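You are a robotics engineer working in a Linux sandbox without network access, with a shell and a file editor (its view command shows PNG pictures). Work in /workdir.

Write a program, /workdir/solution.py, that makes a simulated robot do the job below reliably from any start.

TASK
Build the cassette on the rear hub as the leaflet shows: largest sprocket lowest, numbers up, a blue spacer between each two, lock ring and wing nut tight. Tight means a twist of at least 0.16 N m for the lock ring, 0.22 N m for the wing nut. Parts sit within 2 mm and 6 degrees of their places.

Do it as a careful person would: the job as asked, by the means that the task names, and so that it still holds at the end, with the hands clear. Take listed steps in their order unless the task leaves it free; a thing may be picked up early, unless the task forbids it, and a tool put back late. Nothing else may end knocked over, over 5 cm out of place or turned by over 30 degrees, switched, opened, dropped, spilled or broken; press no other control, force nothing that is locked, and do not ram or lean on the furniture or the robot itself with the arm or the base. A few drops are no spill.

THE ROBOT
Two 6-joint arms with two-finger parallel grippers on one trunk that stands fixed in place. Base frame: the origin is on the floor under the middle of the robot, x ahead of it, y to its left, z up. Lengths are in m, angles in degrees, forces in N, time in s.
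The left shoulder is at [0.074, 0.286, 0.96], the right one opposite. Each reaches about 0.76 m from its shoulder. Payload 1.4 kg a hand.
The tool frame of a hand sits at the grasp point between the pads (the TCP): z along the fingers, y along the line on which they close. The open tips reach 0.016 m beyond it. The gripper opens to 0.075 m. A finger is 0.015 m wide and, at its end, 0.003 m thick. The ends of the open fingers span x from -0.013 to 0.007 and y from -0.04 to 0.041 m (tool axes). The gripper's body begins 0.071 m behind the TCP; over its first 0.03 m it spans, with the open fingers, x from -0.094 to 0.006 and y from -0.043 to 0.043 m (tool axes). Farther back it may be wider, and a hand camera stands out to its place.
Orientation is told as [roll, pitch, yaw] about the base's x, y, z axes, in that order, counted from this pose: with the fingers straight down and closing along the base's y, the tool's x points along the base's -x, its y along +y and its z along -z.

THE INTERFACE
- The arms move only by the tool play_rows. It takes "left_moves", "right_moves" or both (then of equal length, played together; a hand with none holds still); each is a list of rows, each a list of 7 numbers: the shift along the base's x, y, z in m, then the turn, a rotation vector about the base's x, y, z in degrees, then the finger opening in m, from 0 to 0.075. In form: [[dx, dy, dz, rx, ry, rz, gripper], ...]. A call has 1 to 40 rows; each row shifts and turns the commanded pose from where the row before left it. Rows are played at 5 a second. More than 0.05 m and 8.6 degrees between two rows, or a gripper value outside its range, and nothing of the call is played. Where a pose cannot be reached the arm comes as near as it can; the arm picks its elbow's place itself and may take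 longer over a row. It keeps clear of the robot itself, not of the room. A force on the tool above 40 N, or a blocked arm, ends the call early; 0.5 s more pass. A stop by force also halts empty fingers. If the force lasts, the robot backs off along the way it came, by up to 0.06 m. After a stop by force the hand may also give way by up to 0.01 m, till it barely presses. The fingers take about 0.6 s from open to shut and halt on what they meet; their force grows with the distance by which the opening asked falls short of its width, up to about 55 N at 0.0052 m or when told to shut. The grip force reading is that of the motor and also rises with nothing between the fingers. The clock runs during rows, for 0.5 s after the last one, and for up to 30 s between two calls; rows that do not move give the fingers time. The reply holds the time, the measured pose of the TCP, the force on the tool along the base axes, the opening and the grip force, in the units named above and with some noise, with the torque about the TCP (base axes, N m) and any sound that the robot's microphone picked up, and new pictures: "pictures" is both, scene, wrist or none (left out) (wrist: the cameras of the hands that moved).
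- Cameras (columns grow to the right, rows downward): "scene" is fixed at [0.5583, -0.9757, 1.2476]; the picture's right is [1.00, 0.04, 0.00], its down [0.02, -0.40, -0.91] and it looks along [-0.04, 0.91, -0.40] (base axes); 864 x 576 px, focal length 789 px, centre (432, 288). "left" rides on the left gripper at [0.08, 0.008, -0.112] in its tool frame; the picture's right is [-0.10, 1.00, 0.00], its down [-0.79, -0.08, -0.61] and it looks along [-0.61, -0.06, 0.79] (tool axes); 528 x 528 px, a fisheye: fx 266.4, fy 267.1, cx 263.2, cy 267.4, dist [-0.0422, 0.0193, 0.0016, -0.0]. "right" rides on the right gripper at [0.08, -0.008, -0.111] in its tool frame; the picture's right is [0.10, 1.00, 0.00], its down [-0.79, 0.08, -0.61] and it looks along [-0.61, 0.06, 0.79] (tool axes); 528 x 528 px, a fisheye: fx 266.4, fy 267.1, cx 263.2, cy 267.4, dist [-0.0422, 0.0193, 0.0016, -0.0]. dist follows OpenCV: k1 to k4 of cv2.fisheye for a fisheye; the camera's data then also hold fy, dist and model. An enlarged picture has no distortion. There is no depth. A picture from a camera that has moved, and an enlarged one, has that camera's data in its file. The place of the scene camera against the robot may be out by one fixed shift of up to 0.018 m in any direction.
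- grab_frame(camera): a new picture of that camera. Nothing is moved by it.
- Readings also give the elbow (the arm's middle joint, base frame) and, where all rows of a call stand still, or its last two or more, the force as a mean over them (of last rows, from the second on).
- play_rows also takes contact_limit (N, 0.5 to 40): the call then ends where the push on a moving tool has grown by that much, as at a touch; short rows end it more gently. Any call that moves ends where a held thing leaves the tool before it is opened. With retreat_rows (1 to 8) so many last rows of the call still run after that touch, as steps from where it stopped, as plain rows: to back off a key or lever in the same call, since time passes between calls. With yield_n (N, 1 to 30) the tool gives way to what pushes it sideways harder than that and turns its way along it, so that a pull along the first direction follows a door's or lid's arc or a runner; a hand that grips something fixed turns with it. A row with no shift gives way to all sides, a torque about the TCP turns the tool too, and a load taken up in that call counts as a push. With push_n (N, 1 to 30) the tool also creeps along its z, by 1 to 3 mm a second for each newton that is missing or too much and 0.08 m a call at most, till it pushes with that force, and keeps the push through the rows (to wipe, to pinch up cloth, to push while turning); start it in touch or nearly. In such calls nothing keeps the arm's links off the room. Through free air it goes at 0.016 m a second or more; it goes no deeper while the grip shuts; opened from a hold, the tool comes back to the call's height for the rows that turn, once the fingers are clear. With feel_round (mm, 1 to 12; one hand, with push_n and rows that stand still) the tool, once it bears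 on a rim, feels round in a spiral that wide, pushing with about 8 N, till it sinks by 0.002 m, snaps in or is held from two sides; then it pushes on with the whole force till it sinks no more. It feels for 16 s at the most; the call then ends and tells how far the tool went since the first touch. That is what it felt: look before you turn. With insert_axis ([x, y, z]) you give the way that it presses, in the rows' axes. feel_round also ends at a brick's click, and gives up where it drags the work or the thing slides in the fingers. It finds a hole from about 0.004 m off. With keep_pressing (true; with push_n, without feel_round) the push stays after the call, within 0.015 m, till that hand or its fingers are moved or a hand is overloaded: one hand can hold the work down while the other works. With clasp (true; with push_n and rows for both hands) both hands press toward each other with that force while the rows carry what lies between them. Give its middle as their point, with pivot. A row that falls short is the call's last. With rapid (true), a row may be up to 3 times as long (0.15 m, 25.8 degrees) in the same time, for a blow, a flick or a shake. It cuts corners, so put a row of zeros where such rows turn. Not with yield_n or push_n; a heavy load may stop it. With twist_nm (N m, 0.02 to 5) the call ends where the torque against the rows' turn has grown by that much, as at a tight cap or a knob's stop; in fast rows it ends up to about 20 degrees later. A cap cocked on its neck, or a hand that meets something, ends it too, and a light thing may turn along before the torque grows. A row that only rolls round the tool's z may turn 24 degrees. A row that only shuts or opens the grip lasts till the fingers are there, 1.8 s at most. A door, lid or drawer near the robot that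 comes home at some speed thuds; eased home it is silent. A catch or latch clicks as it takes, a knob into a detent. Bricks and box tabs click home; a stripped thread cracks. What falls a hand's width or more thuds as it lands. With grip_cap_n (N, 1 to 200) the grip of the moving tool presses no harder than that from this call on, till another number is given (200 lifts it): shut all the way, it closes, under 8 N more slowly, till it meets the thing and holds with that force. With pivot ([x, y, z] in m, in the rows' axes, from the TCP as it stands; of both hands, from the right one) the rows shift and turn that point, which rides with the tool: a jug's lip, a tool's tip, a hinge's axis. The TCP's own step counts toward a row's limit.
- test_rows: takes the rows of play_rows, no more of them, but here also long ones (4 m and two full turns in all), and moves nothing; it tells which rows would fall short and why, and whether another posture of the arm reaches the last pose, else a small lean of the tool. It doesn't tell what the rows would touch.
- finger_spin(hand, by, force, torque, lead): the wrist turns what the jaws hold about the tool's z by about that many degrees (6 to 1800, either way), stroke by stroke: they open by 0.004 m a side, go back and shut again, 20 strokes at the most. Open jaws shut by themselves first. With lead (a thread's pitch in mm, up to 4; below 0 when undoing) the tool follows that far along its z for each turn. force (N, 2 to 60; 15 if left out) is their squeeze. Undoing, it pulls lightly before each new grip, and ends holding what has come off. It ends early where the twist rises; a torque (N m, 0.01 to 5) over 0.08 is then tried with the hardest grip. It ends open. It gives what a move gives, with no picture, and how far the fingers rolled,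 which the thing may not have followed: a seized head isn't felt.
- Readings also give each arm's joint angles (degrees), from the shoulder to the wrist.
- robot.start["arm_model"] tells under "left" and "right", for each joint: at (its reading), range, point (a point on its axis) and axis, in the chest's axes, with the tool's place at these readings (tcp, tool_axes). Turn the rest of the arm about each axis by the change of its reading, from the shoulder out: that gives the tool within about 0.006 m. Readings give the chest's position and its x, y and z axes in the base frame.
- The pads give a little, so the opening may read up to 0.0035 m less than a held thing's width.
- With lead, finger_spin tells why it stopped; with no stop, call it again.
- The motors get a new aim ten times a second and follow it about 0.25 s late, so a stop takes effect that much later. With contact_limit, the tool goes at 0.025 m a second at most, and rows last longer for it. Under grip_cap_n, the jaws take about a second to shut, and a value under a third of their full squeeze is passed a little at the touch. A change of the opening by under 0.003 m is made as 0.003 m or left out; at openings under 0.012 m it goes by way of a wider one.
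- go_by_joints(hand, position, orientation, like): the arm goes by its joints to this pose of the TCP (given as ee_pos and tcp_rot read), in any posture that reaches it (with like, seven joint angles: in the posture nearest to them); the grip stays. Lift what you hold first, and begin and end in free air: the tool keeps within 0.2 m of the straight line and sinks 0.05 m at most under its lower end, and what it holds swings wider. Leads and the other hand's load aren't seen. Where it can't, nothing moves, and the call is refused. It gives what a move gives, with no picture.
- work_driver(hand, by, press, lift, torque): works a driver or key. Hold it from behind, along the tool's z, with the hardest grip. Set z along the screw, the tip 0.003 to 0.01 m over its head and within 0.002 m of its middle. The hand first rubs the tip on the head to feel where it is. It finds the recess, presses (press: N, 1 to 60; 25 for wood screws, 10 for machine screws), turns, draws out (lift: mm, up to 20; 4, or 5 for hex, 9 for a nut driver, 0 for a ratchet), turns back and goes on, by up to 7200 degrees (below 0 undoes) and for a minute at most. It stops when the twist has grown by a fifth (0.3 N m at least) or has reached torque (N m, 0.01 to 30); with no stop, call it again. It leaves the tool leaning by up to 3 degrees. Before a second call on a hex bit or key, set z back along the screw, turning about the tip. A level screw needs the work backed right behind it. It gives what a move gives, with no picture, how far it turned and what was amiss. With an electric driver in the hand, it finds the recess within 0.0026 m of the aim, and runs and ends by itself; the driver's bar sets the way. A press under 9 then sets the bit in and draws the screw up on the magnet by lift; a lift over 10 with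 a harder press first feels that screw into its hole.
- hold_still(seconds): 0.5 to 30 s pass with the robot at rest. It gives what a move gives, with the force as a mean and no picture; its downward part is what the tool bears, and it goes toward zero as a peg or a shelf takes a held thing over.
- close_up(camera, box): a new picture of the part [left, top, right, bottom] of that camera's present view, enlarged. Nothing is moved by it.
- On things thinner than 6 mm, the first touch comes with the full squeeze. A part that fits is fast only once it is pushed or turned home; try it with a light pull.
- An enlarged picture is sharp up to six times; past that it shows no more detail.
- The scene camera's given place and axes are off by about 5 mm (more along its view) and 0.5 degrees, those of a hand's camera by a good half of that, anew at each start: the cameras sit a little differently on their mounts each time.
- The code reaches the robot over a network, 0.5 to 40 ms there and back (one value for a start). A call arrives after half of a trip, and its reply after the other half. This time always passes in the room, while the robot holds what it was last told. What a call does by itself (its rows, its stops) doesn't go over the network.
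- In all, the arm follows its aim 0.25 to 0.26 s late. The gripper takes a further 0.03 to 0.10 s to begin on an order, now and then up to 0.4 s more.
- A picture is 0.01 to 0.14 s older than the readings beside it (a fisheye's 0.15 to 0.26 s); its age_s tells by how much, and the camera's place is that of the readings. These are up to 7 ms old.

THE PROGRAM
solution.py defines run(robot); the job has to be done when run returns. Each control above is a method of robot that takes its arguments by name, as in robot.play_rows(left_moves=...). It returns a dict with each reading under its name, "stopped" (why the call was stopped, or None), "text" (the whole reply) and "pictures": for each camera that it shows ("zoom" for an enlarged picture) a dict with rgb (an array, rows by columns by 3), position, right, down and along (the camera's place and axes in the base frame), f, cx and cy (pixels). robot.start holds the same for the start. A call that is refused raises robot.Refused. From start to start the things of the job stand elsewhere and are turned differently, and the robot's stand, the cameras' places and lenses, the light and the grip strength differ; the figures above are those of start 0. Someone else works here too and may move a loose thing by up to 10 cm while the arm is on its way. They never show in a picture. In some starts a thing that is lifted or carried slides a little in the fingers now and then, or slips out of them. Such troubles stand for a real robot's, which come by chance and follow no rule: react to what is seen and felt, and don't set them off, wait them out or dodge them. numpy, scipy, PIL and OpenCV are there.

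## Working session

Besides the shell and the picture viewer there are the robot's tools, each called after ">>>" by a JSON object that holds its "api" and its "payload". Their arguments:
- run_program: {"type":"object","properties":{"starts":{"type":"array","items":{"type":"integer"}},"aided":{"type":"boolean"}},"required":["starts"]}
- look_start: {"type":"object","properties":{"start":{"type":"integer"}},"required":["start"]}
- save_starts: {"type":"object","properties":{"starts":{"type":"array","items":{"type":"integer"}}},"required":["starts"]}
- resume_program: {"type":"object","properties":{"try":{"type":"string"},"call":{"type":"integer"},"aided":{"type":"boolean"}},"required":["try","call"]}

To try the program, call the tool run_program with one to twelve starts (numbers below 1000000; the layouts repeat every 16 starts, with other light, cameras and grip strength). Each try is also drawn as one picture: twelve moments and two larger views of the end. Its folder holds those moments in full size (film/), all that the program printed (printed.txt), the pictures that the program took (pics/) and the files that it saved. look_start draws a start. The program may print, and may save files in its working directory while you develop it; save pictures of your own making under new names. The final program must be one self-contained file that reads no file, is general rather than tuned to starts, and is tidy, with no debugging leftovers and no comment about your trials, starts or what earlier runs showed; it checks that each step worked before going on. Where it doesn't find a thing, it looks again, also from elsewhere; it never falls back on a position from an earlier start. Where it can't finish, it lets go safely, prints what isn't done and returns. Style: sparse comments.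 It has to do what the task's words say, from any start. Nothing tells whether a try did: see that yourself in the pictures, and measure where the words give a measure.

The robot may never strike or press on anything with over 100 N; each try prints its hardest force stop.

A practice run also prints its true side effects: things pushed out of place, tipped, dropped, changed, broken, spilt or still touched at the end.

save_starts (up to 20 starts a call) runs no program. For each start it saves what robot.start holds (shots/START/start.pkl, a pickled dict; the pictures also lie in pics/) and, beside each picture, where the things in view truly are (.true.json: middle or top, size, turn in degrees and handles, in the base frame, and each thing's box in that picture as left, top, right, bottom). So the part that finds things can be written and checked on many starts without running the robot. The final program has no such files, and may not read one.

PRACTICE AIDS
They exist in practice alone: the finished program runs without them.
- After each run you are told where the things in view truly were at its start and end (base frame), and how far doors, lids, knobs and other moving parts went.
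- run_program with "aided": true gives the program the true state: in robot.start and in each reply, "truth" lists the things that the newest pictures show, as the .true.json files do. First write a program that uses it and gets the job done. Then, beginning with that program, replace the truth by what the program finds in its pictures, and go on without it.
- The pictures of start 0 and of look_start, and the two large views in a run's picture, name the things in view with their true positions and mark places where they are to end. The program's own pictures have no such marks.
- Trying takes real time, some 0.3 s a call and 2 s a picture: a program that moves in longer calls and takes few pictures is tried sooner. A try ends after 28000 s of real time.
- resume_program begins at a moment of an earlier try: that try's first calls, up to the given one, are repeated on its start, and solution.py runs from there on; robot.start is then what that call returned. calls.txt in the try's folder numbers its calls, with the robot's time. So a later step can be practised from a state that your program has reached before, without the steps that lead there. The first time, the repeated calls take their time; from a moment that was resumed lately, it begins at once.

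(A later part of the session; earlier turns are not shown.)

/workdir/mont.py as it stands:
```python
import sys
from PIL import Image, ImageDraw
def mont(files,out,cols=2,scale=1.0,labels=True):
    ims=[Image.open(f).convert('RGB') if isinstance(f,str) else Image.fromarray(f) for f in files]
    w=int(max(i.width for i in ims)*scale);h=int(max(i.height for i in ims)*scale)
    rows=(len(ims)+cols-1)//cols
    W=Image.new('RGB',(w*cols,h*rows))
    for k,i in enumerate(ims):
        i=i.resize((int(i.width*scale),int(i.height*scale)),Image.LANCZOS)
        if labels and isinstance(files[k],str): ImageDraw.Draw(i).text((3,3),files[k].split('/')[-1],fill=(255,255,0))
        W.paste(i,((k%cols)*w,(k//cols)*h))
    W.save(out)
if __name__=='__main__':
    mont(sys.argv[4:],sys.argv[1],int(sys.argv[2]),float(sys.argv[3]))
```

```bash
cd /workdir && wc -l src/*.py devhead.py dev.py
```

```text
  147 src/a_kin.py
  329 src/b_vision.py
  183 src/c_parts.py
  154 src/d_arm.py
   67 src/e_room.py
  134 src/f_bench.py
   50 src/g_hold.py
  176 src/h_job.py
   47 src/i_fit.py
   51 devhead.py
   99 dev.py
 1437 total
```

```bash
cd /workdir && cat src/a_kin.py src/d_arm.py
```

```text
"""Builds the cassette on the rear hub. Lengths are in metres, angles in degrees."""
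import itertools

import cv2
import numpy as np
from scipy.spatial import ConvexHull
from scipy.spatial.distance import cdist

MM = 0.001
X, Y, Z = np.eye(3)
HANDS = ("left", "right")
OTHER = {"left": "right", "right": "left"}
SIDE = {"left": 1.0, "right": -1.0}


class Failed(Exception):
    """A step did not work."""


# ---------------------------------------------------------------- geometry

def norm(v):
    return float(np.linalg.norm(v))


def unit(v):
    return v / (np.linalg.norm(v, axis=-1, keepdims=True) + 1e-12)


def sin(a):
    return np.sin(np.radians(a))


def cos(a):
    return np.cos(np.radians(a))


def atan(y, x):
    return np.degrees(np.arctan2(y, x))


def wrap(a, period=360.0):
    return (a + period / 2) % period - period / 2


def heading(a):
    return np.stack([cos(a), sin(a), 0.0 * np.asarray(a)], -1)


def azimuth(v):
    return atan(v[1], v[0])


def rot(v):
    return cv2.Rodrigues(np.radians(np.asarray(v, float)))[0]


def rotvec(m):
    v = np.array([m[2, 1] - m[1, 2], m[0, 2] - m[2, 0], m[1, 0] - m[0, 1]]) / 2
    angle = atan(norm(v), (np.trace(m) - 1) / 2)
    return unit(v) * angle if angle < 170 else np.degrees(cv2.Rodrigues(m)[0].ravel())


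def swing(a, b):
    """The shortest turn that brings direction a to direction b."""
    c = np.cross(a, b)
    return rot(unit(c) * atan(norm(c), a @ b))


class Pose:
    def __init__(self, p=(0.0, 0.0, 0.0), R=None):
        self.p = np.array(p, float)
        self.R = np.eye(3) if R is None else np.array(R, float)

    def __matmul__(self, other):
        if isinstance(other, Pose):
            return Pose(self.p + self.R @ other.p, self.R @ other.R)
        return np.asarray(other) @ self.R.T + self.p

    @property
    def inv(self):
        return Pose(-self.R.T @ self.p, self.R.T)

    @property
    def yaw(self):
        return azimuth(swing(self.R[:, 2], Z) @ self.R[:, 0])

    @property
    def tilt(self):
        return atan(norm(self.R[:2, 2]), self.R[2, 2])

    def shifted(self, d):
        return Pose(self.p + d, self.R)

    def turned(self, v, about=None):
        m = rot(v)
        about = self.p if about is None else about
        return Pose(about + m @ (self.p - about), m @ self.R)


def flat(p, yaw=0.0):
    return Pose(p, rot(Z * yaw))


RING = heading(np.arange(0, 360, 45))
DOWN = np.diag([-1.0, 1.0, -1.0])


def attitude(bearing, lean, roll=0.0):
    """Tool axes: fingers leaning forward from straight down, toward a bearing."""
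    return rot(Z * bearing) @ rot(-Y * lean) @ DOWN @ rot(Z * roll)


# ---------------------------------------------------------------- the arm's joints

UPPER, FORE, FORE_RISE, LINK, SHOULDER_OUT = 0.264, 0.2523, 13.76, 0.074, 0.02
WRIST = np.array([-0.044, 0.0, -0.1663])
LOW = np.array([-140.0, -88, 14, -88, -80, -118])
HIGH = np.array([140.0, 118, 175, 88, 80, 118])


def forward(base, q):
    """TCP pose, and the shoulder, elbow and two wrist points."""
    out, fore, pitch = heading(q[0]), FORE_RISE + 90 - q[1] - q[2], q[1] + q[2] + q[3] - 90
    shoulder = base + SHOULDER_OUT * out
    elbow = shoulder + UPPER * (sin(q[1]) * out + cos(q[1]) * Z)
    bend = elbow + FORE * (cos(fore) * out + sin(fore) * Z)
    wrist = bend + LINK * (cos(pitch) * out - sin(pitch) * Z)
    R = attitude(q[0], 90 - pitch) @ rot(-X * q[4]) @ rot(Z * q[5])
    return Pose(wrist - R @ WRIST, R), np.array([shoulder, elbow, bend, wrist])


def inverse(base, pose):
    """Joint angles for a TCP pose, and how many degrees they have to spare."""
    w = pose @ WRIST - base
    bearing = azimuth(w)
    out, along = heading(bearing), pose.R[:, 2]
    pitch = atan(-along[2], along @ out)
    r = norm(w[:2]) - SHOULDER_OUT - LINK * cos(pitch)
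    h = w[2] + LINK * sin(pitch)
    c = (r * r + h * h - UPPER ** 2 - FORE ** 2) / (2 * UPPER * FORE)
    knee = np.degrees(np.arccos(np.clip(c, -1, 1)))
    lift = atan(r, h) - atan(FORE * sin(knee), UPPER + FORE * cos(knee))
    m = attitude(bearing, 90 - pitch).T @ pose.R
    q = np.array([bearing, lift, knee + FORE_RISE, pitch - lift - knee - FORE_RISE + 90,
                  atan(m[1, 2], m[2, 2]), atan(-m[0, 1], m[0, 0])])
    return q, min((q - LOW).min(), (HIGH - q).min(), (knee - 20) / 2 - 200 * max(0, c - 1))


# ---------------------------------------------------------------- an arm and its camera

OPEN = 0.075


def between(a, b, t):
    return Pose(a.p + t * (b.p - a.p), rot(t * rotvec(b.R @ a.R.T)) @ a.R)


def step(a, b):
    return np.r_[b.p - a.p, rotvec(b.R @ a.R.T)]


class Arm:
    """Poses are those of the TCP, their axes corrected by how far the wrist stands from its readings."""

    def __init__(self, robot, name):
        start = robot.start
        self.robot, self.name, self.lens = robot, name, start["pictures"][name]
        self.base = start["chest position"] + np.array([0.06, 0.3 * SIDE[name], 0]) @ start["chest axes"]
        self.offset, self.tilt_info, self.tilt_sum = np.zeros(6), np.zeros((3, 3)), np.zeros(3)
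        self.note(start)
        self.opening, self.still, self.aim, self.load = min(self.width, OPEN), True, self.read, np.zeros((0, 3))
        self.mount = self.given_mount = self.read.inv @ camera_pose(self.lens)
        self.mount_score = 0.3

    def note(self, reply):
        roll, pitch, yaw = reply[self.name + "_tcp_rot"]
        self.read = Pose(reply[self.name + "_ee_pos"], rot(Z * yaw) @ rot(Y * pitch) @ rot(X * roll) @ DOWN)
        self.width, self.stopped, self.text = reply[self.name + "_width"], reply["stopped"], reply["text"]
        self.force, self.torque = (np.array(reply[f"{self.name}_wrist_{k}"]) for k in ("force", "torque"))

    def joints(self, pose):
        return inverse(self.base, pose)[0]

    def corrected(self, pose, sign=1):
        q = self.joints(pose)
        return Pose(pose.p, forward(self.base, q + sign * self.offset)[0].R @ forward(self.base, q)[0].R.T @ pose.R)

    @property
    def pose(self):
        return self.corrected(self.read)

    @property
    def target(self):
        """Where it was last sent: where it would be if nothing held it back."""
        return self.corrected(self.aim)

    def play(self, rows, **options):
        rows, self.still = [[*map(float, row), float(self.opening)] for row in rows], False
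        for k in range(0, len(rows), 40):
            self.note(self.robot.play_rows(**{self.name + "_moves": rows[k:k + 40]}, **options))
            if self.stopped:
                self.aim = self.read
                return False
        return True

    def follow(self, path, pace=1.0, **options):
        """Goes along close-lying poses, gently at both ends."""
        path = [self.aim] + [self.corrected(pose, -1) for pose in path]
        self.aim = path[-1]
        steps = np.array([step(a, b) for a, b in zip(path, path[1:])])
        cost = np.maximum(np.linalg.norm(steps[:, :3], axis=1) / 0.032, np.linalg.norm(steps[:, 3:], axis=1) / 5.5)
        run = np.r_[0, np.cumsum(cost / pace + 1e-9)]
        t = np.linspace(0, 1, int(np.ceil(run[-1])) + 1)
        at = np.interp(run[-1] * (t - 0.4 * sin(360 * t) / (2 * np.pi)), run, np.arange(len(path)))
        poses = [between(path[int(k)], path[min(int(k) + 1, len(path) - 1)], k % 1) for k in at]
        return self.play([step(a, b) for a, b in zip(poses, poses[1:])], **options)

    def glide(self, goal, pace=0.5, **options):
        return self.follow([goal], pace, **options)

    def creep(self, goal, pace, shake):
        """Goes there by so much a row, circling a little so that neither the joints nor the work stick."""
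        before, self.aim = self.aim, self.corrected(goal, -1)
        whole = step(before, self.aim)
        count = max(4, int(max(norm(whole[:3]), 0.6 * MM * norm(whole[3:])) / pace) + 1)
        circle = np.pad(shake * heading(110 * np.arange(count - 1)), ((1, 1), (0, 3)))
        return self.play(whole / count + np.diff(circle, axis=0))

    def rest_aim(self):
        if norm(self.read.p - self.aim.p) > 8 * MM:
            self.rest()
            self.aim = self.read

    def rest(self):
        for _ in range(4):
            if self.still:
                return
            before = self.read
            self.play(np.zeros((1, 6)))
            self.still = norm(self.read.p - before.p) < 0.25 * MM

    def settle(self, goal, within=0.6 * MM, tries=4, shake=2.0 * MM):
        """Makes up for sag; a fading shake keeps the joints from sticking."""
        way = unit(heading(azimuth(goal.p - self.base) + 70) + 1.3 * Z) * shake * 1.5
        wobble = np.diff([0, 1, -0.8, 0.6, -0.45, 0.3, -0.15, 0, 0])[:, None] * np.r_[way, 0, 0, 0]
        if norm(goal.p - self.target.p) > 5 * MM or norm(step(self.target, goal)[3:]) > 3:
            self.glide(goal)
        before, self.aim = self.aim, self.corrected(goal, -1)
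        for k in range(tries):
            miss = step(self.read if k else before, self.aim)
            if k and norm(miss[:3]) < within and norm(miss[3:]) < 1000 * within:
                break
            if norm(miss[:3]) > 0.03 or norm(miss[3:]) > 8:
                raise Failed(f"the {self.name} arm is held up")
            self.play(wobble + np.eye(len(wobble))[:, :1] * miss)
            log('      settle', k, step(self.read, self.aim) * [1000, 1000, 1000, 1, 1, 1])

    def grip(self, opening, force=200):
        self.opening = float(np.clip(opening, 0, OPEN))
        self.play(np.zeros((2, 6)), grip_cap_n=force)

    def view(self, picture):
        self.read = camera_pose(picture) @ self.given_mount.inv
        return View(picture, self.pose @ self.mount)

    def close_up(self, points, margin):
        """An enlarged picture of these points with a margin round them."""
        self.rest()
        wide, points = View(self.lens, self.pose @ self.mount), np.atleast_2d(points)
        px, middle = wide.project(points), (points.min(0) + points.max(0)) / 2
        half = max(44, np.ptp(px, axis=0).max() / 2 + margin / wide.pixel_size(middle))
        half = int(np.clip(half * (unit(middle - wide.pose.p) @ wide.pose.R[:, 2]), 25, 130))
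        middle = np.clip(np.rint((px.min(0) + px.max(0)) / 2), half, np.array(wide.rgb.shape[1::-1]) - half)
        box = [int(v) for v in (*(middle - half), *(middle + half))]
        return self.view(self.robot.close_up(camera=self.name, box=box)["pictures"]["zoom"])

    def blind(self):
        """What its hand hides."""
        return hand_shape(self.width), self.pose

    def calibrate(self):
        """Finds out from the fingertips how the camera sits on the hand."""
        self.grip(0.04)
        view = self.close_up(self.pose @ np.array([[0.005, 0.024, 0.008], [0.005, -0.024, 0.008]]), 0.01)
        shape, pose = self.blind()
        start = search(view, shape, [pose], 0.009)[0][1]
        fit = Fit([view], shape, pose, [0.005] * 3 + [0.02] * 3, spans=(5, 3, 2, 2), start=start)
        if fit.score > self.mount_score:
            self.mount, self.mount_score = fit.pose.inv @ view.pose, fit.score
        self.grip(OPEN)

    def learn_tilt(self, thing, doubt):
        """Takes a thing seen from the present pose as level, to within so many degrees."""
        q, pose = self.joints(self.pose), self.pose
        axes = np.array([rotvec(forward(self.base, q + d)[0].R @ pose.R.T) for d in np.eye(6)[3:]]).T[:2]
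        turn = rotvec(swing(thing.R[:, 2], Z))[:2] + axes @ self.offset[3:]
        self.tilt_info = 0.85 * self.tilt_info + axes.T @ axes / doubt ** 2
        self.tilt_sum = 0.85 * self.tilt_sum + axes.T @ turn / doubt ** 2
        self.offset[3:] = np.linalg.solve(self.tilt_info + np.eye(3) / 2.0 ** 2, self.tilt_sum)
        return self.pose @ pose.inv @ thing
```

```bash
cd /workdir && cat src/b_vision.py
```

```text
# ---------------------------------------------------------------- pictures

class View:
    """A picture and the pose of its camera."""

    def __init__(self, picture, pose):
        self.rgb, self.pose = picture["rgb"], pose
        self.smooth = cv2.GaussianBlur(self.rgb.astype(np.float32), (0, 0), 0.8)
        self.focal = np.array([picture["f"], picture.get("fy", picture["f"])])
        self.centre = np.array([picture["cx"], picture["cy"]])
        self.dist = picture["dist"] if picture.get("model") == "fisheye" else None

    def project(self, points):
        d = self.pose.inv @ points
        if self.dist is None:
            scale = 1 / np.maximum(d[..., 2], MM)
        else:
            r = np.hypot(d[..., 0], d[..., 1]) + 1e-12
            t = np.arctan2(r, d[..., 2])
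            scale = t * np.polyval([*self.dist[::-1], 1], t * t) / r
        return d[..., :2] * scale[..., None] * self.focal + self.centre

    def shows(self, px, margin=2):
        size = np.array(self.rgb.shape[1::-1])
        return ((px > margin) & (px < size - 1 - margin)).all(-1)

    def pixel_size(self, point):
        across = self.pose.R[:, 0] if self.dist is None else unit(np.cross(point - self.pose.p, self.pose.R[:, 1]))
        return MM / norm(self.project(point + MM * across) - self.project(point))

    def grain(self, shrink):
        """Edge direction as a doubled angle, of length near 1 where there is a clear edge."""
        image = cv2.resize(np.sqrt(self.rgb.astype(np.float32)) * 16, None, fx=shrink, fy=shrink,
                           interpolation=cv2.INTER_AREA)
        gx, gy = (cv2.Sobel(image, -1, k, 1 - k) / 8 for k in (1, 0))
        field = np.dstack([(gx * gx - gy * gy).sum(2), (2 * gx * gy).sum(2)])
        return cv2.GaussianBlur(field / ((gx * gx + gy * gy).sum(2, keepdims=True) + 60), (0, 0), 0.8)


def overhead(view, centre, half, pixel=0.7 * MM):
    """The view as a camera in the same place would give it, looking straight down."""
    offsets = np.arange(-half, half, pixel)
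    px = view.project(centre + offsets[None, :, None] * X - offsets[:, None, None] * Y)
    foot = (view.pose.p - centre) / pixel
    return View({"rgb": sample(view.rgb, px), "f": foot[2], "cx": half / pixel + foot[0], "cy": half / pixel - foot[1]},
                Pose(view.pose.p, np.diag([1.0, -1.0, -1.0])))


def camera_pose(picture):
    axes = np.array([picture["right"], picture["down"], picture["along"]], float).T
    u, _, vt = np.linalg.svd(axes)
    return Pose(picture["position"], u @ vt)


def sample(image, px):
    px = px.astype(np.float32)
    return cv2.remap(image, px[..., 0], px[..., 1], cv2.INTER_LINEAR, borderMode=cv2.BORDER_REPLICATE)


# ---------------------------------------------------------------- shapes

ANGLES = np.arange(0, 360, 0.25)


class Outline:
    """A closed curve, given by its radius (mm) at each of ANGLES."""

    def __init__(self, radius, step=1.0):
        self.radius = (radius + 0 * ANGLES) * MM
        curve = heading(ANGLES) * self.radius[:, None]
        curve = np.vstack([curve, curve[:1]])
        run = np.r_[0, np.linalg.norm(np.diff(curve, axis=0), axis=1).cumsum()]
        at = np.linspace(0, run[-1], int(run[-1] / (step * MM)), endpoint=False)
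        before, self.points, after = (
            np.stack([np.interp(at + d, run, c, period=run[-1]) for c in curve.T], -1)
            for d in (-0.4 * MM, 0, 0.4 * MM))
        self.out = unit(np.cross(after - before, Z))
        smooth = np.linalg.norm(after - before, axis=1) > 0.75 * MM
        self.points, self.out = self.points[smooth], self.out[smooth]

    def beyond(self, points):
        """How far the points lie outside, radially."""
        k = np.rint(atan(points[..., 1], points[..., 0]) * 4).astype(int) % len(ANGLES)
        return np.hypot(points[..., 0], points[..., 1]) - self.radius[k]


class Prism:
    """A body round the z axis between two heights (mm), perhaps with a bore, holes and bevelled edges."""

    def __init__(self, low, high, rim, bore=None, holes=(), step=1.0, levels=(0, 1), bevel=0.0):
        self.low, self.high, self.levels, self.bevel = low * MM, high * MM, levels, bevel * MM
        self.rim = Outline(rim, step)
        self.bore = None if bore is None else Outline(bore, min(step, 0.7))
        self.radius = self.rim.radius.max()
        self.holes = [(np.array(at) * MM, Outline(r, step)) for at, r in holes]

    def hides(self, points, eye):
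        ray = eye - points
        rise = np.where(abs(ray[:, 2]) < 1e-9, 1e-9, ray[:, 2])
        skin = 0.1 * MM + self.bevel
        t = np.sort([(self.low + skin - points[:, 2]) / rise, (self.high - skin - points[:, 2]) / rise], 0)
        run = (ray[:, :2] ** 2).sum(1) + 1e-12
        middle, half = -(points[:, :2] * ray[:, :2]).sum(1) / run, self.radius / np.sqrt(run)
        first = np.maximum.reduce([t[0], middle - half, 0 * run])
        last = np.minimum.reduce([t[1], middle + half, 1 + 0 * run])
        way = points + np.linspace(first, last, 13)[..., None] * ray
        solid = self.rim.beyond(way) < -0.1 * MM
        if self.bore is not None:
            solid &= self.bore.beyond(way) > 0.1 * MM
        return solid.any(0) & (first < last)

    def edges(self, eye):
        """Edge points, their directions, and the way out of the body where it ends there."""
        curves = [(self.rim.points, self.rim.out)] + [(at + h.points, -h.out) for at, h in self.holes]
        if self.bore is not None:
            curves.append((self.bore.points, -self.bore.out))
        points, out = (np.vstack(c) for c in zip(*curves))
        along, facing = np.cross(Z, out), ((eye - points) * out).sum(1) > 0
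        found = [np.zeros((0, 9))]
        for level in self.levels:
            z, up = (self.low, self.high)[level], 2 * level - 1
            face = (eye[2] - z) * up > 0
            keep = facing | face
            way = np.where((facing != face)[:, None], unit(out + up * Z), 0)
            on_wall = (facing != face) & ((((eye - points - z * Z) * way).sum(1) > 0) == face)
            inset = np.where(on_wall[:, None], up * Z, out) * self.bevel
            found.append(np.hstack([points + z * Z - inset, along, way])[keep])
        if self.high - self.low > 4 * MM:
            rim = heading(ANGLES) * self.rim.radius[:, None]
            side = wrap(atan(eye[1] - rim[:, 1], eye[0] - rim[:, 0]) - azimuth(eye))
            heights = np.arange(self.low + MM, self.high - 0.9 * MM, 0.7 * MM)[:, None]
            for k in (side.argmin(), side.argmax()):
                found.append(np.r_[rim[k], Z, unit(rim[k])] + heights * np.r_[Z, np.zeros(6)])
        return np.vstack(found)


class Block:
    """A convex body with these corners (mm); only its outline is looked for."""

    def __init__(self, corners, step=0.5):
        hull = ConvexHull(np.array(list(corners)) * MM)
        self.planes, rows, faces = hull.equations, [], []
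        for face, neighbours in enumerate(hull.neighbors):
            for k, other in enumerate(neighbours):
                a, b = hull.points[np.delete(hull.simplices[face], k)]
                pair = self.planes[[face, other], :3]
                if other > face and pair[0] @ pair[1] < 0.9999:
                    for t in np.arange(0.4 * MM, norm(b - a) - 0.3 * MM, step * MM):
                        rows.append(np.r_[a + t * unit(b - a), unit(b - a), unit(pair.sum(0))])
                        faces.append((face, other))
        self.rows, self.faces = np.array(rows), np.array(faces)
        self.radius = np.hypot(*hull.points[:, :2].T).max()
        self.points = np.vstack([hull.points, self.rows[::round(12 / step), :3]])

    def hides(self, points, eye):
        here = points @ self.planes[:, :3].T + self.planes[:, 3] + 0.1 * MM
        rate = (eye - points) @ self.planes[:, :3].T + 1e-12
        t = -here / rate
        return np.where(rate < 0, t, 0).max(1).clip(0) < np.where(rate > 0, t, 1).min(1).clip(None, 1)

    def edges(self, eye):
        front = (self.planes @ np.r_[eye, 1] > 0)[self.faces]
        return self.rows[front[:, 0] != front[:, 1]]


class Placed:
    """A body at a pose within a shape."""

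    def __init__(self, body, pose):
        self.body, self.pose, self.back, self.radius = body, pose, pose.inv, body.radius

    def hides(self, points, eye):
        return self.body.hides(self.back @ points, self.back @ eye)

    def edges(self, eye):
        e = self.body.edges(self.back @ eye)
        return np.hstack([self.pose @ e[:, :3], e[:, 3:6] @ self.pose.R.T, e[:, 6:] @ self.pose.R.T])


class Shape:
    """Bodies that belong together; the hidden ones only block the view."""

    def __init__(self, bodies, hidden=()):
        self.bodies, self.solids = bodies, [*bodies, *hidden]
        self.radius = max(body.radius for body in bodies)

    def hides(self, points, eye):
        hidden = np.zeros(len(points), bool)
        for body in self.solids:
            hidden[~hidden] = body.hides(points[~hidden], eye)
        return hidden

    def edges(self, view, pose, others=()):
        """What the view should show: points in the shape's frame, pixels, normals, which are outline."""
        eye = pose.inv @ view.pose.p
        e = np.vstack([body.edges(eye) for body in self.bodies])
        e = e[view.shows(view.project(pose @ e[:, :3]))]
        e = e[~self.hides(e[:, :3], eye)]
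        for shape, at in others:
            e = e[~shape.hides(at.inv @ pose @ e[:, :3], at.inv @ view.pose.p)]
        px = view.project(pose @ e[:, :3])
        along, out = (view.project(pose @ (e[:, :3] + 0.1 * MM * e[:, k:k + 3])) - px for k in (3, 6))
        normal = unit(along[:, ::-1] * [1, -1])
        side = (normal * out).sum(1)
        return e[:, :3], px, normal * np.where(side < 0, -1, 1)[:, None], abs(side) > 1e-9


# ---------------------------------------------------------------- fitting shapes to pictures

def correlate(field, px, normal):
    """How well the edges match the field, for each shift."""
    low = np.floor(px.min(0)).astype(int)
    at = np.rint(px - low).astype(int)
    template = np.zeros((*(at.max(0) + 1)[::-1], 2), np.float32)
    doubled = np.stack([normal[:, 0] ** 2 - normal[:, 1] ** 2, 2 * normal[:, 0] * normal[:, 1]], -1)
    np.add.at(template, (at[:, 1], at[:, 0]), doubled / len(px))
    return cv2.matchTemplate(field, template, cv2.TM_CCORR)


def summits(score, count, apart):
    """The highest points of a map, as (value, pixel)."""
    score = score.copy()
    for _ in range(count):
        _, best, _, at = cv2.minMaxLoc(score)
        cv2.circle(score, at, int(apart), -1, -1)
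        yield best, np.array(at)


def search(view, shape, guesses, radius, others=(), count=1):
    """Slides each guess across the view; gives (match, pose) where they match best, the best first."""
    size = view.pixel_size(guesses[0].p)
    shrink = min(1.0, size / (0.45 * MM))
    reach, field = int(radius / size * shrink) + 2, view.grain(shrink)
    field = np.pad(field, ((reach + 2, reach + 2),) * 2 + ((0, 0),))
    found = []
    for guess in guesses:
        _, px, normal, _ = shape.edges(view, guess, others)
        if len(px) < 20:
            continue
        px = (px + 0.5) * shrink - 0.5
        low, high = np.floor(px.min(0)).astype(int) + 2, np.rint(px.max(0)).astype(int) + 2 * reach + 3
        score = correlate(field[low[1]:high[1], low[0]:high[0]], px, normal)
        across = view.pose.R.T[:2] * MM
        gain = view.project(guess.p + across) - view.project(guess.p)
        for best, at in summits(score, count, shape.radius / size * shrink):
            found.append((best, guess.shifted(np.linalg.solve(gain.T, (at - reach) / shrink) @ across)))
    return sorted(found, key=lambda f: -f[0])


def edge_peaks(image, px, normal, span):
    """Along each normal: the offsets of the edges met, and their strength."""
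    steps = np.arange(-span - 1, span + 1.1, 0.5)
    line = px[:, None] + steps[:, None] * normal[:, None]
    along = normal[:, None, ::-1] * [1, -1]
    across = sample(image, line + 0.5 * normal[:, None]) - sample(image, line - 0.5 * normal[:, None])
    slant = sample(image, line + 0.5 * along) - sample(image, line - 0.5 * along)
    s = np.linalg.norm(across, axis=2)
    before, here, after = s[:, :-2], s[:, 1:-1], s[:, 2:]
    peak = (here > before) & (here >= after) & (np.linalg.norm(slant, axis=2)[:, 1:-1] < 0.5 * here)
    offset = steps[1:-1] + 0.25 * (before - after) / np.minimum(before + after - 2 * here, -1e-6)
    return np.where(peak, offset, 0), np.where(peak, here ** 2 / (here ** 2 + 40), 0)


def agreement(view, shape, pose, others=()):
    """How well the shape's edges meet those in the view, as it stands."""
    _, px, normal, _ = shape.edges(view, pose, others)
    if not len(px):
        return 0.0
    offset, strength = edge_peaks(view.smooth, px, normal, 3)
    return (strength / (1 + (offset / 1.2) ** 2)).max(1).mean()


class Fit:
    """The pose at which a shape's edges meet those in the views.

    loose: how far the guess may be out, in m along and in degrees about its own axes.
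    score: the share of the edges that were found. doubt: the covariance of the position.
    """

    def __init__(self, views, shape, guess, loose, others=(), spans=(8, 5, 3, 2, 2), start=None):
        self.pose, self.score, self.doubt = start or guess, 0.0, np.eye(3)
        self.guess, self.prior, self.swell = guess, np.diag(1 / np.r_[loose, 0.5] ** 2), 0.0
        for span in spans:
            edges = [shape.edges(view, self.pose, others) for view in views]
            if min(len(e[0]) for e in edges) < 12:
                self.score = 0.0
                return
            peaks = [edge_peaks(view.smooth, e[1], e[2], span) for view, e in zip(views, edges)]
            offset, strength = (np.vstack(p) for p in zip(*peaks))
            outline = np.hstack([e[3] for e in edges])
            for width in (0.6 * span, 0.45 * span, 0.35 * span):
                self.step(views, edges, offset, strength, outline, width)

    def step(self, views, edges, offset, strength, outline, width):
        def shown(pose):
            return np.hstack([((v.project(pose @ p) - px) * n).sum(1) for v, (p, px, n, _) in zip(views, edges)])

        def moved(x):
            return self.pose @ Pose(x[:3], rot(x[3:6]))

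        now, nudge = shown(self.pose), np.r_[[0.01 * MM] * 3, [0.02] * 3]
        slope = np.stack([(shown(moved(d)) - now) / d.sum() for d in np.diag(nudge)] + [outline], -1)
        miss = offset - (now + self.swell * outline)[:, None]
        weight = strength / (1 + (miss / width) ** 2) ** 2
        rows, best = np.arange(len(now)), weight.argmax(1)
        miss, weight = miss[rows, best], weight[rows, best] * np.where(outline, 1.0, 0.4)
        close = (abs(miss) < 1.0) * np.minimum(1, 3 * strength[rows, best])
        self.score = float(np.average(close, weights=np.where(outline, 1.0, 0.4)))
        off = self.guess.inv @ self.pose
        weighted = slope.T * weight / (2 * width ** 2)
        info = weighted @ slope + self.prior
        x = np.linalg.solve(info, weighted @ miss - self.prior @ np.r_[off.p, rotvec(off.R), self.swell])
        self.doubt = self.pose.R @ np.linalg.inv(info)[:3, :3] @ self.pose.R.T
        self.pose, self.swell = moved(x), self.swell + x[6]


def locate(views, shape, guesses, radius, slack=(1, 1, 1), others=(), tries=3):
    """The best fit within a radius of any of the guesses, turned from it by about the slack."""
    ray = guesses[0].p - views[0].pose.p
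    pace = max(np.clip(1.2 * MM * norm(ray) / shape.radius, 3 * MM, 10 * MM), len(guesses) * radius / 60)
    depths = np.arange(-int(radius / pace), int(radius / pace) + 1) * pace
    starts = search(views[0], shape, [g.shifted(unit(ray) * d) for d in depths for g in guesses], radius, others)
    fits = []
    for _, start in starts[:tries] or [(0, guesses[0])]:
        guess = min(guesses, key=lambda g: norm(g.R - start.R))
        fits.append(Fit(views, shape, guess, [radius] * 3 + list(slack), others, start=start))
    return max(fits, key=lambda fit: fit.score)
```

```bash
cd /workdir && cat src/c_parts.py src/e_room.py
```

```text
# ---------------------------------------------------------------- the parts

TOOTH = (0, 0.08, 0.16, 0.24, 0.32, 0.425, 0.5), (-4.0, -3.87, -3.45, -2.62, -1.05, 1.9, 2.05)
SPLINE = 40.0


def notched(count, width, radius, notch):
    """Radii of a circle with evenly spread notches, the first on the x axis."""
    return np.where(abs(radius * sin(wrap(ANGLES, 360 / count))) < width / 2, notch, radius)


def oblong(length, width):
    return 0.5 / np.maximum(abs(cos(ANGLES)) / length, abs(sin(ANGLES)) / width)


def blueness(rgb):
    return np.log((2 * rgb[..., 2] + 16) / (rgb[..., 0] + rgb[..., 1] + 16))


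class Part:
    """Its frame lies in the middle of its underside.

    seat: its height on the hub (mm), from the top of the freehub.
    period: the turn after which its outline repeats, 0 if it is round.
    stand: how far over the table it is laid out (mm).
    """

    likely = 0.36

    def __init__(self, name, bodies, seat, period=0.0, stand=21.0, colour=None):
        self.name, self.shape, self.seat, self.period = name, Shape(bodies), seat * MM, period
        self.radius, self.height, self.stand, self.colour = bodies[0].radius, bodies[0].high, stand * MM, colour
        self.outline, self.pose = self.shape, None
        rim = heading(np.arange(0, 360, 30)) * self.radius
        self.hull = np.vstack([rim, rim + Z * self.height] + [b.points for b in bodies if isinstance(b, Block)])
        self.middle = Z * self.hull[:, 2].max() / 2
        self.face = heading(np.arange(0, 360, 15)) * (bodies[0].bore.radius.max() + 1.4 * MM) + Z * self.height

    def turned(self, pose, doubt=180.0, apart=1.4 * MM):
        """The pose in each turn that needs trying when its own is known to within so many degrees."""
        half = min(doubt, self.period / 2)
        count = int(np.radians(half) * self.shape.radius / apart + 0.5)
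        return [pose @ flat(0 * Z, k * half / (count + 0.5)) for k in range(-count, count + 1)]

    def spots(self, view, point, count):
        """Where it may lie round a point of an overhead view: (match, guesses)."""
        guesses = self.turned(flat(point), apart=2.5 * MM)
        return [(match, self.turned(pose)) for match, pose in search(view, self.outline, guesses, 0.075, count=count)
                if match > self.likely and self.has_colour(view, pose)]

    def has_colour(self, view, pose):
        if self.colour is None:
            return True
        rgb = sample(view.rgb, view.project(pose @ self.face)[None])[0].astype(float)
        return np.mean(self.colour(*rgb.T)) > 0.5

    def find(self, views, guesses, radius, tilt, others=()):
        """Its fit, when nothing sure is known of its turn."""
        return locate(views, self.outline, guesses, radius, (tilt, tilt, 8 if self.period else 0.01), others)


class Sprocket(Part):
    likely = 0.24

    def __init__(self, teeth, seat):
        pitch = 360 / teeth
        circle = 6.35 / sin(pitch / 2)
        rim = circle + np.interp(abs(wrap(ANGLES, pitch)) / pitch, *TOOTH)
        holes = [((circle - 13.25) * heading(a), 4.2) for a in range(10, 360, 40) if teeth > 20]
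        super().__init__(f"{teeth}-tooth sprocket", [Prism(0, 2, rim, notched(9, 4.4, 17.6, 16.3), holes)], seat, pitch)
        self.teeth, self.outline = teeth, Shape([Prism(0, 2, rim)])

    def find(self, views, guesses, radius, tilt, others=()):
        """Fits the teeth, then tries each of them for the one at which the splines begin."""
        pose = super().find(views, guesses, radius, tilt, others).pose
        turns = [pose @ flat(0 * Z, k * self.period) for k in range(self.teeth // np.gcd(self.teeth, 9))]
        pose = max(turns, key=lambda turn: agreement(views[0], self.shape, turn, others))
        return Fit(views, self.shape, pose, [2 * MM] * 3 + [tilt, tilt, 2], others, spans=(3, 2))


class Tall(Part):
    """A part that may have fallen over. tone: 1 if it is bluer than the wood, -1 if yellower."""

    def __init__(self, name, bodies, seat, period, stand, tone):
        super().__init__(name, bodies, seat, period, stand)
        self.tone = tone

    def postures(self, point):
        middle = Pose(-self.middle)
        tips = [(45, 0), (68, 0), (90, 0), (90, 17), (90, -17), (112, 0)] if self.period else [(90, 0)]
        return self.turned(flat(point) @ middle, apart=2.5 * MM) + [
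            flat(point, yaw) @ Pose(R=rot(X * tip) @ rot(Z * roll)) @ middle
            for tip, roll in tips for yaw in range(0, 360 if self.period else 180, 15)]

    def spots(self, view, point, count):
        tone = blueness(cv2.GaussianBlur(view.smooth, (0, 0), 1))
        wood = tone[(view.smooth[..., 0] > view.smooth[..., 1]) & (tone < -0.25)]
        odd = (tone - np.median(np.r_[wood, 0])) * self.tone > 0.22
        odd = cv2.morphologyEx(odd.astype(np.uint8), cv2.MORPH_OPEN, np.ones((4, 4)))
        _, _, boxes, middles = cv2.connectedComponentsWithStats(cv2.dilate(odd, np.ones((5, 5))))
        size, found = view.pixel_size(point), []
        for box, middle in zip(boxes[1:], middles[1:]):
            off = (middle - view.project(point)) * [size, -size]
            fill = box[4] * size ** 2 / (self.shape.radius * 2 * self.hull[:, 2].max())
            if abs(off).max() < 0.075 and 0.25 < fill < 2 and box[2:4].max() * size < 2 * self.shape.radius + 0.025:
                found.append((0.2 - abs(off).max(), self.postures(point + np.r_[off, 0.01])))
        return found

    def has_colour(self, view, pose):
        inside = pose @ (np.vstack([0.7 * self.radius * RING + Z * self.height * share for share in (0.3, 0.7)]))
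        around = pose @ self.middle + (self.shape.radius + 0.01) * heading(np.arange(0, 360, 15))
        inside, around = (np.median(blueness(sample(view.smooth, view.project(p)[None]))) for p in (inside, around))
        return (inside - around) * self.tone > 0.2

    def find(self, views, guesses, radius, tilt, others=()):
        slack = (12, 12, 12 if self.period else 0.01)
        return locate(views, self.shape, guesses, radius, slack, others, tries=6)


def all_parts():
    parts = [Part("spoke guard", [Prism(0, 2, 68.5, 17.6)], -38)]
    for k, teeth in enumerate((32, 28, 24, 21, 18, 16, 14, 12)):
        if k:
            parts.append(Part("spacer", [Prism(0, 3, 21.0, 17.6, step=0.7, bevel=0.5)], 5 * k - 39, stand=23,
                              colour=lambda r, g, b: b > 0.95 * r))
        parts.append(Sprocket(teeth, 5 * k - 36))
    ring = [Prism(0, 8.6, 19.5 + 0.45 * cos(30 * ANGLES), 10.0, step=0.7), Prism(-3.8, 0, 14.0, 10.0, levels=(0,))]
    wing = [(7.7, 2.3), (21, 9.3), (23.5, 19.5), (21.5, 22), (14.5, 22), (7.7, 11.5)]
    wings = [Block((s * r, y, z) for r, z in wing for y in (-2, 2)) for s in (1, -1)]
    return parts + [
        Part("lock ring", ring, 1, 12, stand=13, colour=lambda r, g, b: r - g > 2 * (g - b) + 15),
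        Tall("sleeve", [Prism(0, 25.5, 8.25, 5.5, step=0.5)], -12, 0, stand=3, tone=-1),
        Part("washer", [Prism(0, 2, 10.75, 5.3, step=0.5)], 13.5, stand=22),
        Tall("wing nut", [Prism(0, 11.5, 9.0, 5.25, step=0.5), *wings], 15.5, 180, stand=9, tone=1)]


AXLE_TOP, HUB_HEIGHT = 0.0285, 0.15
AXLE = [Prism(-8, 26.2, 4.93, levels=()), Prism(26.2, 28.5, 4.05, step=0.4, levels=(1,))]
FREEHUB = [Prism(-38, -1.5, notched(9, 5.7, 17.4, 15.0), step=0.7), Prism(-38, -12, 16.0, levels=(0,)),
           Prism(-12, 0, 16.0, 13.6, levels=(1,), bevel=0.45)]
FLANGE = [Prism(-43.6, -38, 21.03),
          Prism(-46.9, -43.6, 29.05, holes=[(24.5 * heading(a), 1.25) for a in np.arange(16) * 22.5])]
BARREL = [Prism(-101, -46.8, 17.0, levels=()), Prism(-104, -101, 29.1), Prism(-135, -104, 19.0, levels=())]
FOOT = Prism(-150, -135, oblong(130, 100), step=3, levels=(1,))
HUB = Shape([*AXLE, *FREEHUB, *FLANGE, FOOT], BARREL)


def green_feet(view, point):
    """Green oblongs in an overhead view that may be the hub's foot: (misfit, pose of the hub)."""
    red, green, blue = view.smooth.transpose(2, 0, 1)
    mask = ((green > 1.12 * red + 2) & (green > blue)).astype(np.uint8)
    size, found = view.pixel_size(point), []
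    for outline in cv2.findContours(mask, cv2.RETR_EXTERNAL, cv2.CHAIN_APPROX_SIMPLE)[0]:
        middle, sides, angle = cv2.minAreaRect(outline)
        misfit = norm(np.sort(sides) * size - [0.10, 0.13])
        if misfit < 0.05:
            at = point + np.r_[(middle - view.project(point)) * [size, -size], -FOOT.high]
            found.append((misfit, flat(at, -angle)))
    return found


# ---------------------------------------------------------------- the hand, in tool axes

TIP = [(4.5, 0, 16), (-5, 0, 16), (4.5, 2.9, 16), (-5, 2.9, 16), (5, 0, -4), (-21.5, 0, -4), (5, 7.3, -4), (-21.5, 4, -4)]
ROOT = [(5, 0, -3), (-20, 0, -3), (5, 7.2, -3), (-20, 4, -3), (6, 0, -66), (-74, 0, -66), (6, 25, -66), (-74, 10, -66)]
TIPS, ROOTS = ({s: Block(np.array(corners) * [1, s, 1], 0.3) for s in (1, -1)} for corners in (TIP, ROOT))
PALM = [Block(itertools.product((-94, 6), (-43, 43), (-101, -60)), 3),
        Block([(-44 + 32 * cos(a), 32 * sin(a), z) for a in range(0, 360, 45) for z in (-200, -101)], 3)]
CAMERA = [Block(itertools.product((76, 100), (-14, 14), (-136, -109)), 3),
          Block(itertools.product((-12, 76), (-5, 5), (-130, -120)), 3)]
CORNER = np.array([6.8, 0.0, 16.2]) * MM


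def hand_shape(width):
    tips, roots = ([Placed(blocks[s], Pose(Y * s * width / 2)) for s in (1, -1)] for blocks in (TIPS, ROOTS))
    return Shape(tips, roots + PALM)


def hand_points(width):
    fingers = [blocks[s].points + Y * s * width / 2 for blocks in (TIPS, ROOTS) for s in (1, -1)]
    return np.vstack(fingers + [block.points for block in PALM + CAMERA])


# ---------------------------------------------------------------- keeping clear

PLATFORM_FRONT, PLATFORM_TOP = 0.165, 0.89


def arm_balls(base, q, opening, load=np.zeros((0, 3))):
    """Rows of x, y, z and radius that stand for the hand, its load and the arm's links."""
    pose, (_, elbow, bend, wrist) = forward(base, q)
    points = pose @ np.vstack([hand_points(opening), load])
    drum = wrist + 0.06 * np.cross(unit(wrist - bend), heading(q[0] + 90))
    links = np.vstack([np.linspace(elbow, bend, 7), wrist, drum])
    return np.vstack([np.c_[points, np.zeros(len(points))], np.c_[links, np.full(len(links), 0.042)]])


def balls_of(arm):
    return arm_balls(arm.base, arm.joints(arm.pose), arm.width, arm.load)


class Room:
    """What an arm must not meet: the table, the robot's platform, upright posts and balls."""

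    def __init__(self, table, posts, balls):
        self.table, self.posts, self.balls = table, np.reshape(posts, (-1, 5)), balls

    def gap(self, balls):
        p, r = balls[:, :3], balls[:, 3]
        gap = np.minimum(p[:, 2] - self.table, np.maximum(p[:, 0] - PLATFORM_FRONT, p[:, 2] - PLATFORM_TOP))
        if len(self.posts):
            radius, low, high = self.posts[:, 2:].T
            out = cdist(p[:, :2], self.posts[:, :2]) - radius
            gap = np.minimum(gap, np.maximum(out, np.maximum(low - p[:, 2:], p[:, 2:] - high)).min(1))
        if len(self.balls):
            gap = np.minimum(gap, (cdist(p, self.balls[:, :3]) - self.balls[:, 3]).min(1) - 0.015)
        return (gap - r).min()

    def fits(self, arm, pose, opening):
        """Degrees that the joints have to spare at a pose, and the gap left there."""
        q, spare = inverse(arm.base, pose)
        return spare, self.gap(arm_balls(arm.base, q, opening, arm.load)) if spare > 0 else -1.0

    def route(self, arm, goal, margin=0.025):
        """A clear way to the goal by the joints, bowed up and back as far as need be, or None."""
        a, b = arm.joints(arm.target), arm.joints(goal)
        ends = [self.gap(arm_balls(arm.base, q, arm.width, arm.load)) for q in (a, b)]
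        if ends[1] < 0:
            return None
        for lift, fold in ((0, 0), (8, 0), (8, 8), (16, 0), (16, 16), (28, 10), (28, 28), (45, 20), (45, 45)):
            t = np.linspace(0, 1, 3 + int(abs(b - a).max() + 2 * lift) // 4)[1:, None]
            bow = (1 - abs(2 * t - 1) ** 3) * [0, -lift - fold / 2, fold, lift - fold / 2, 0, 0]
            way = np.clip(a + t * (b - a) + bow, np.minimum(LOW + 3, b), np.maximum(HIGH - 3, b))
            poses = [forward(arm.base, q)[0] for q in way]
            needs = (min(margin, ends[0] + 0.15 * norm(pose.p - arm.target.p) - 0.003,
                         ends[1] + 0.15 * norm(pose.p - goal.p) - 0.003) for pose in poses)
            if all(self.gap(arm_balls(arm.base, q, arm.width, arm.load)) > need for q, need in zip(way, needs)):
                return poses
        return None


def lookouts(arm, point, distances, elevations, turns, dips, rolls=(0,)):
    """Poses from which the camera sees a point; dip is how far off the fingers' direction."""
    bearing = azimuth(point - arm.base)
    for distance, elevation, turn, dip, roll in itertools.product(distances, elevations, turns, dips, rolls):
        ray = heading(bearing + turn) * cos(elevation) - Z * sin(elevation)
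        R = rot(ray * roll) @ attitude(bearing + turn, 90 - elevation - dip)
        yield Pose(point - distance * ray - R @ arm.mount.p, R)
```

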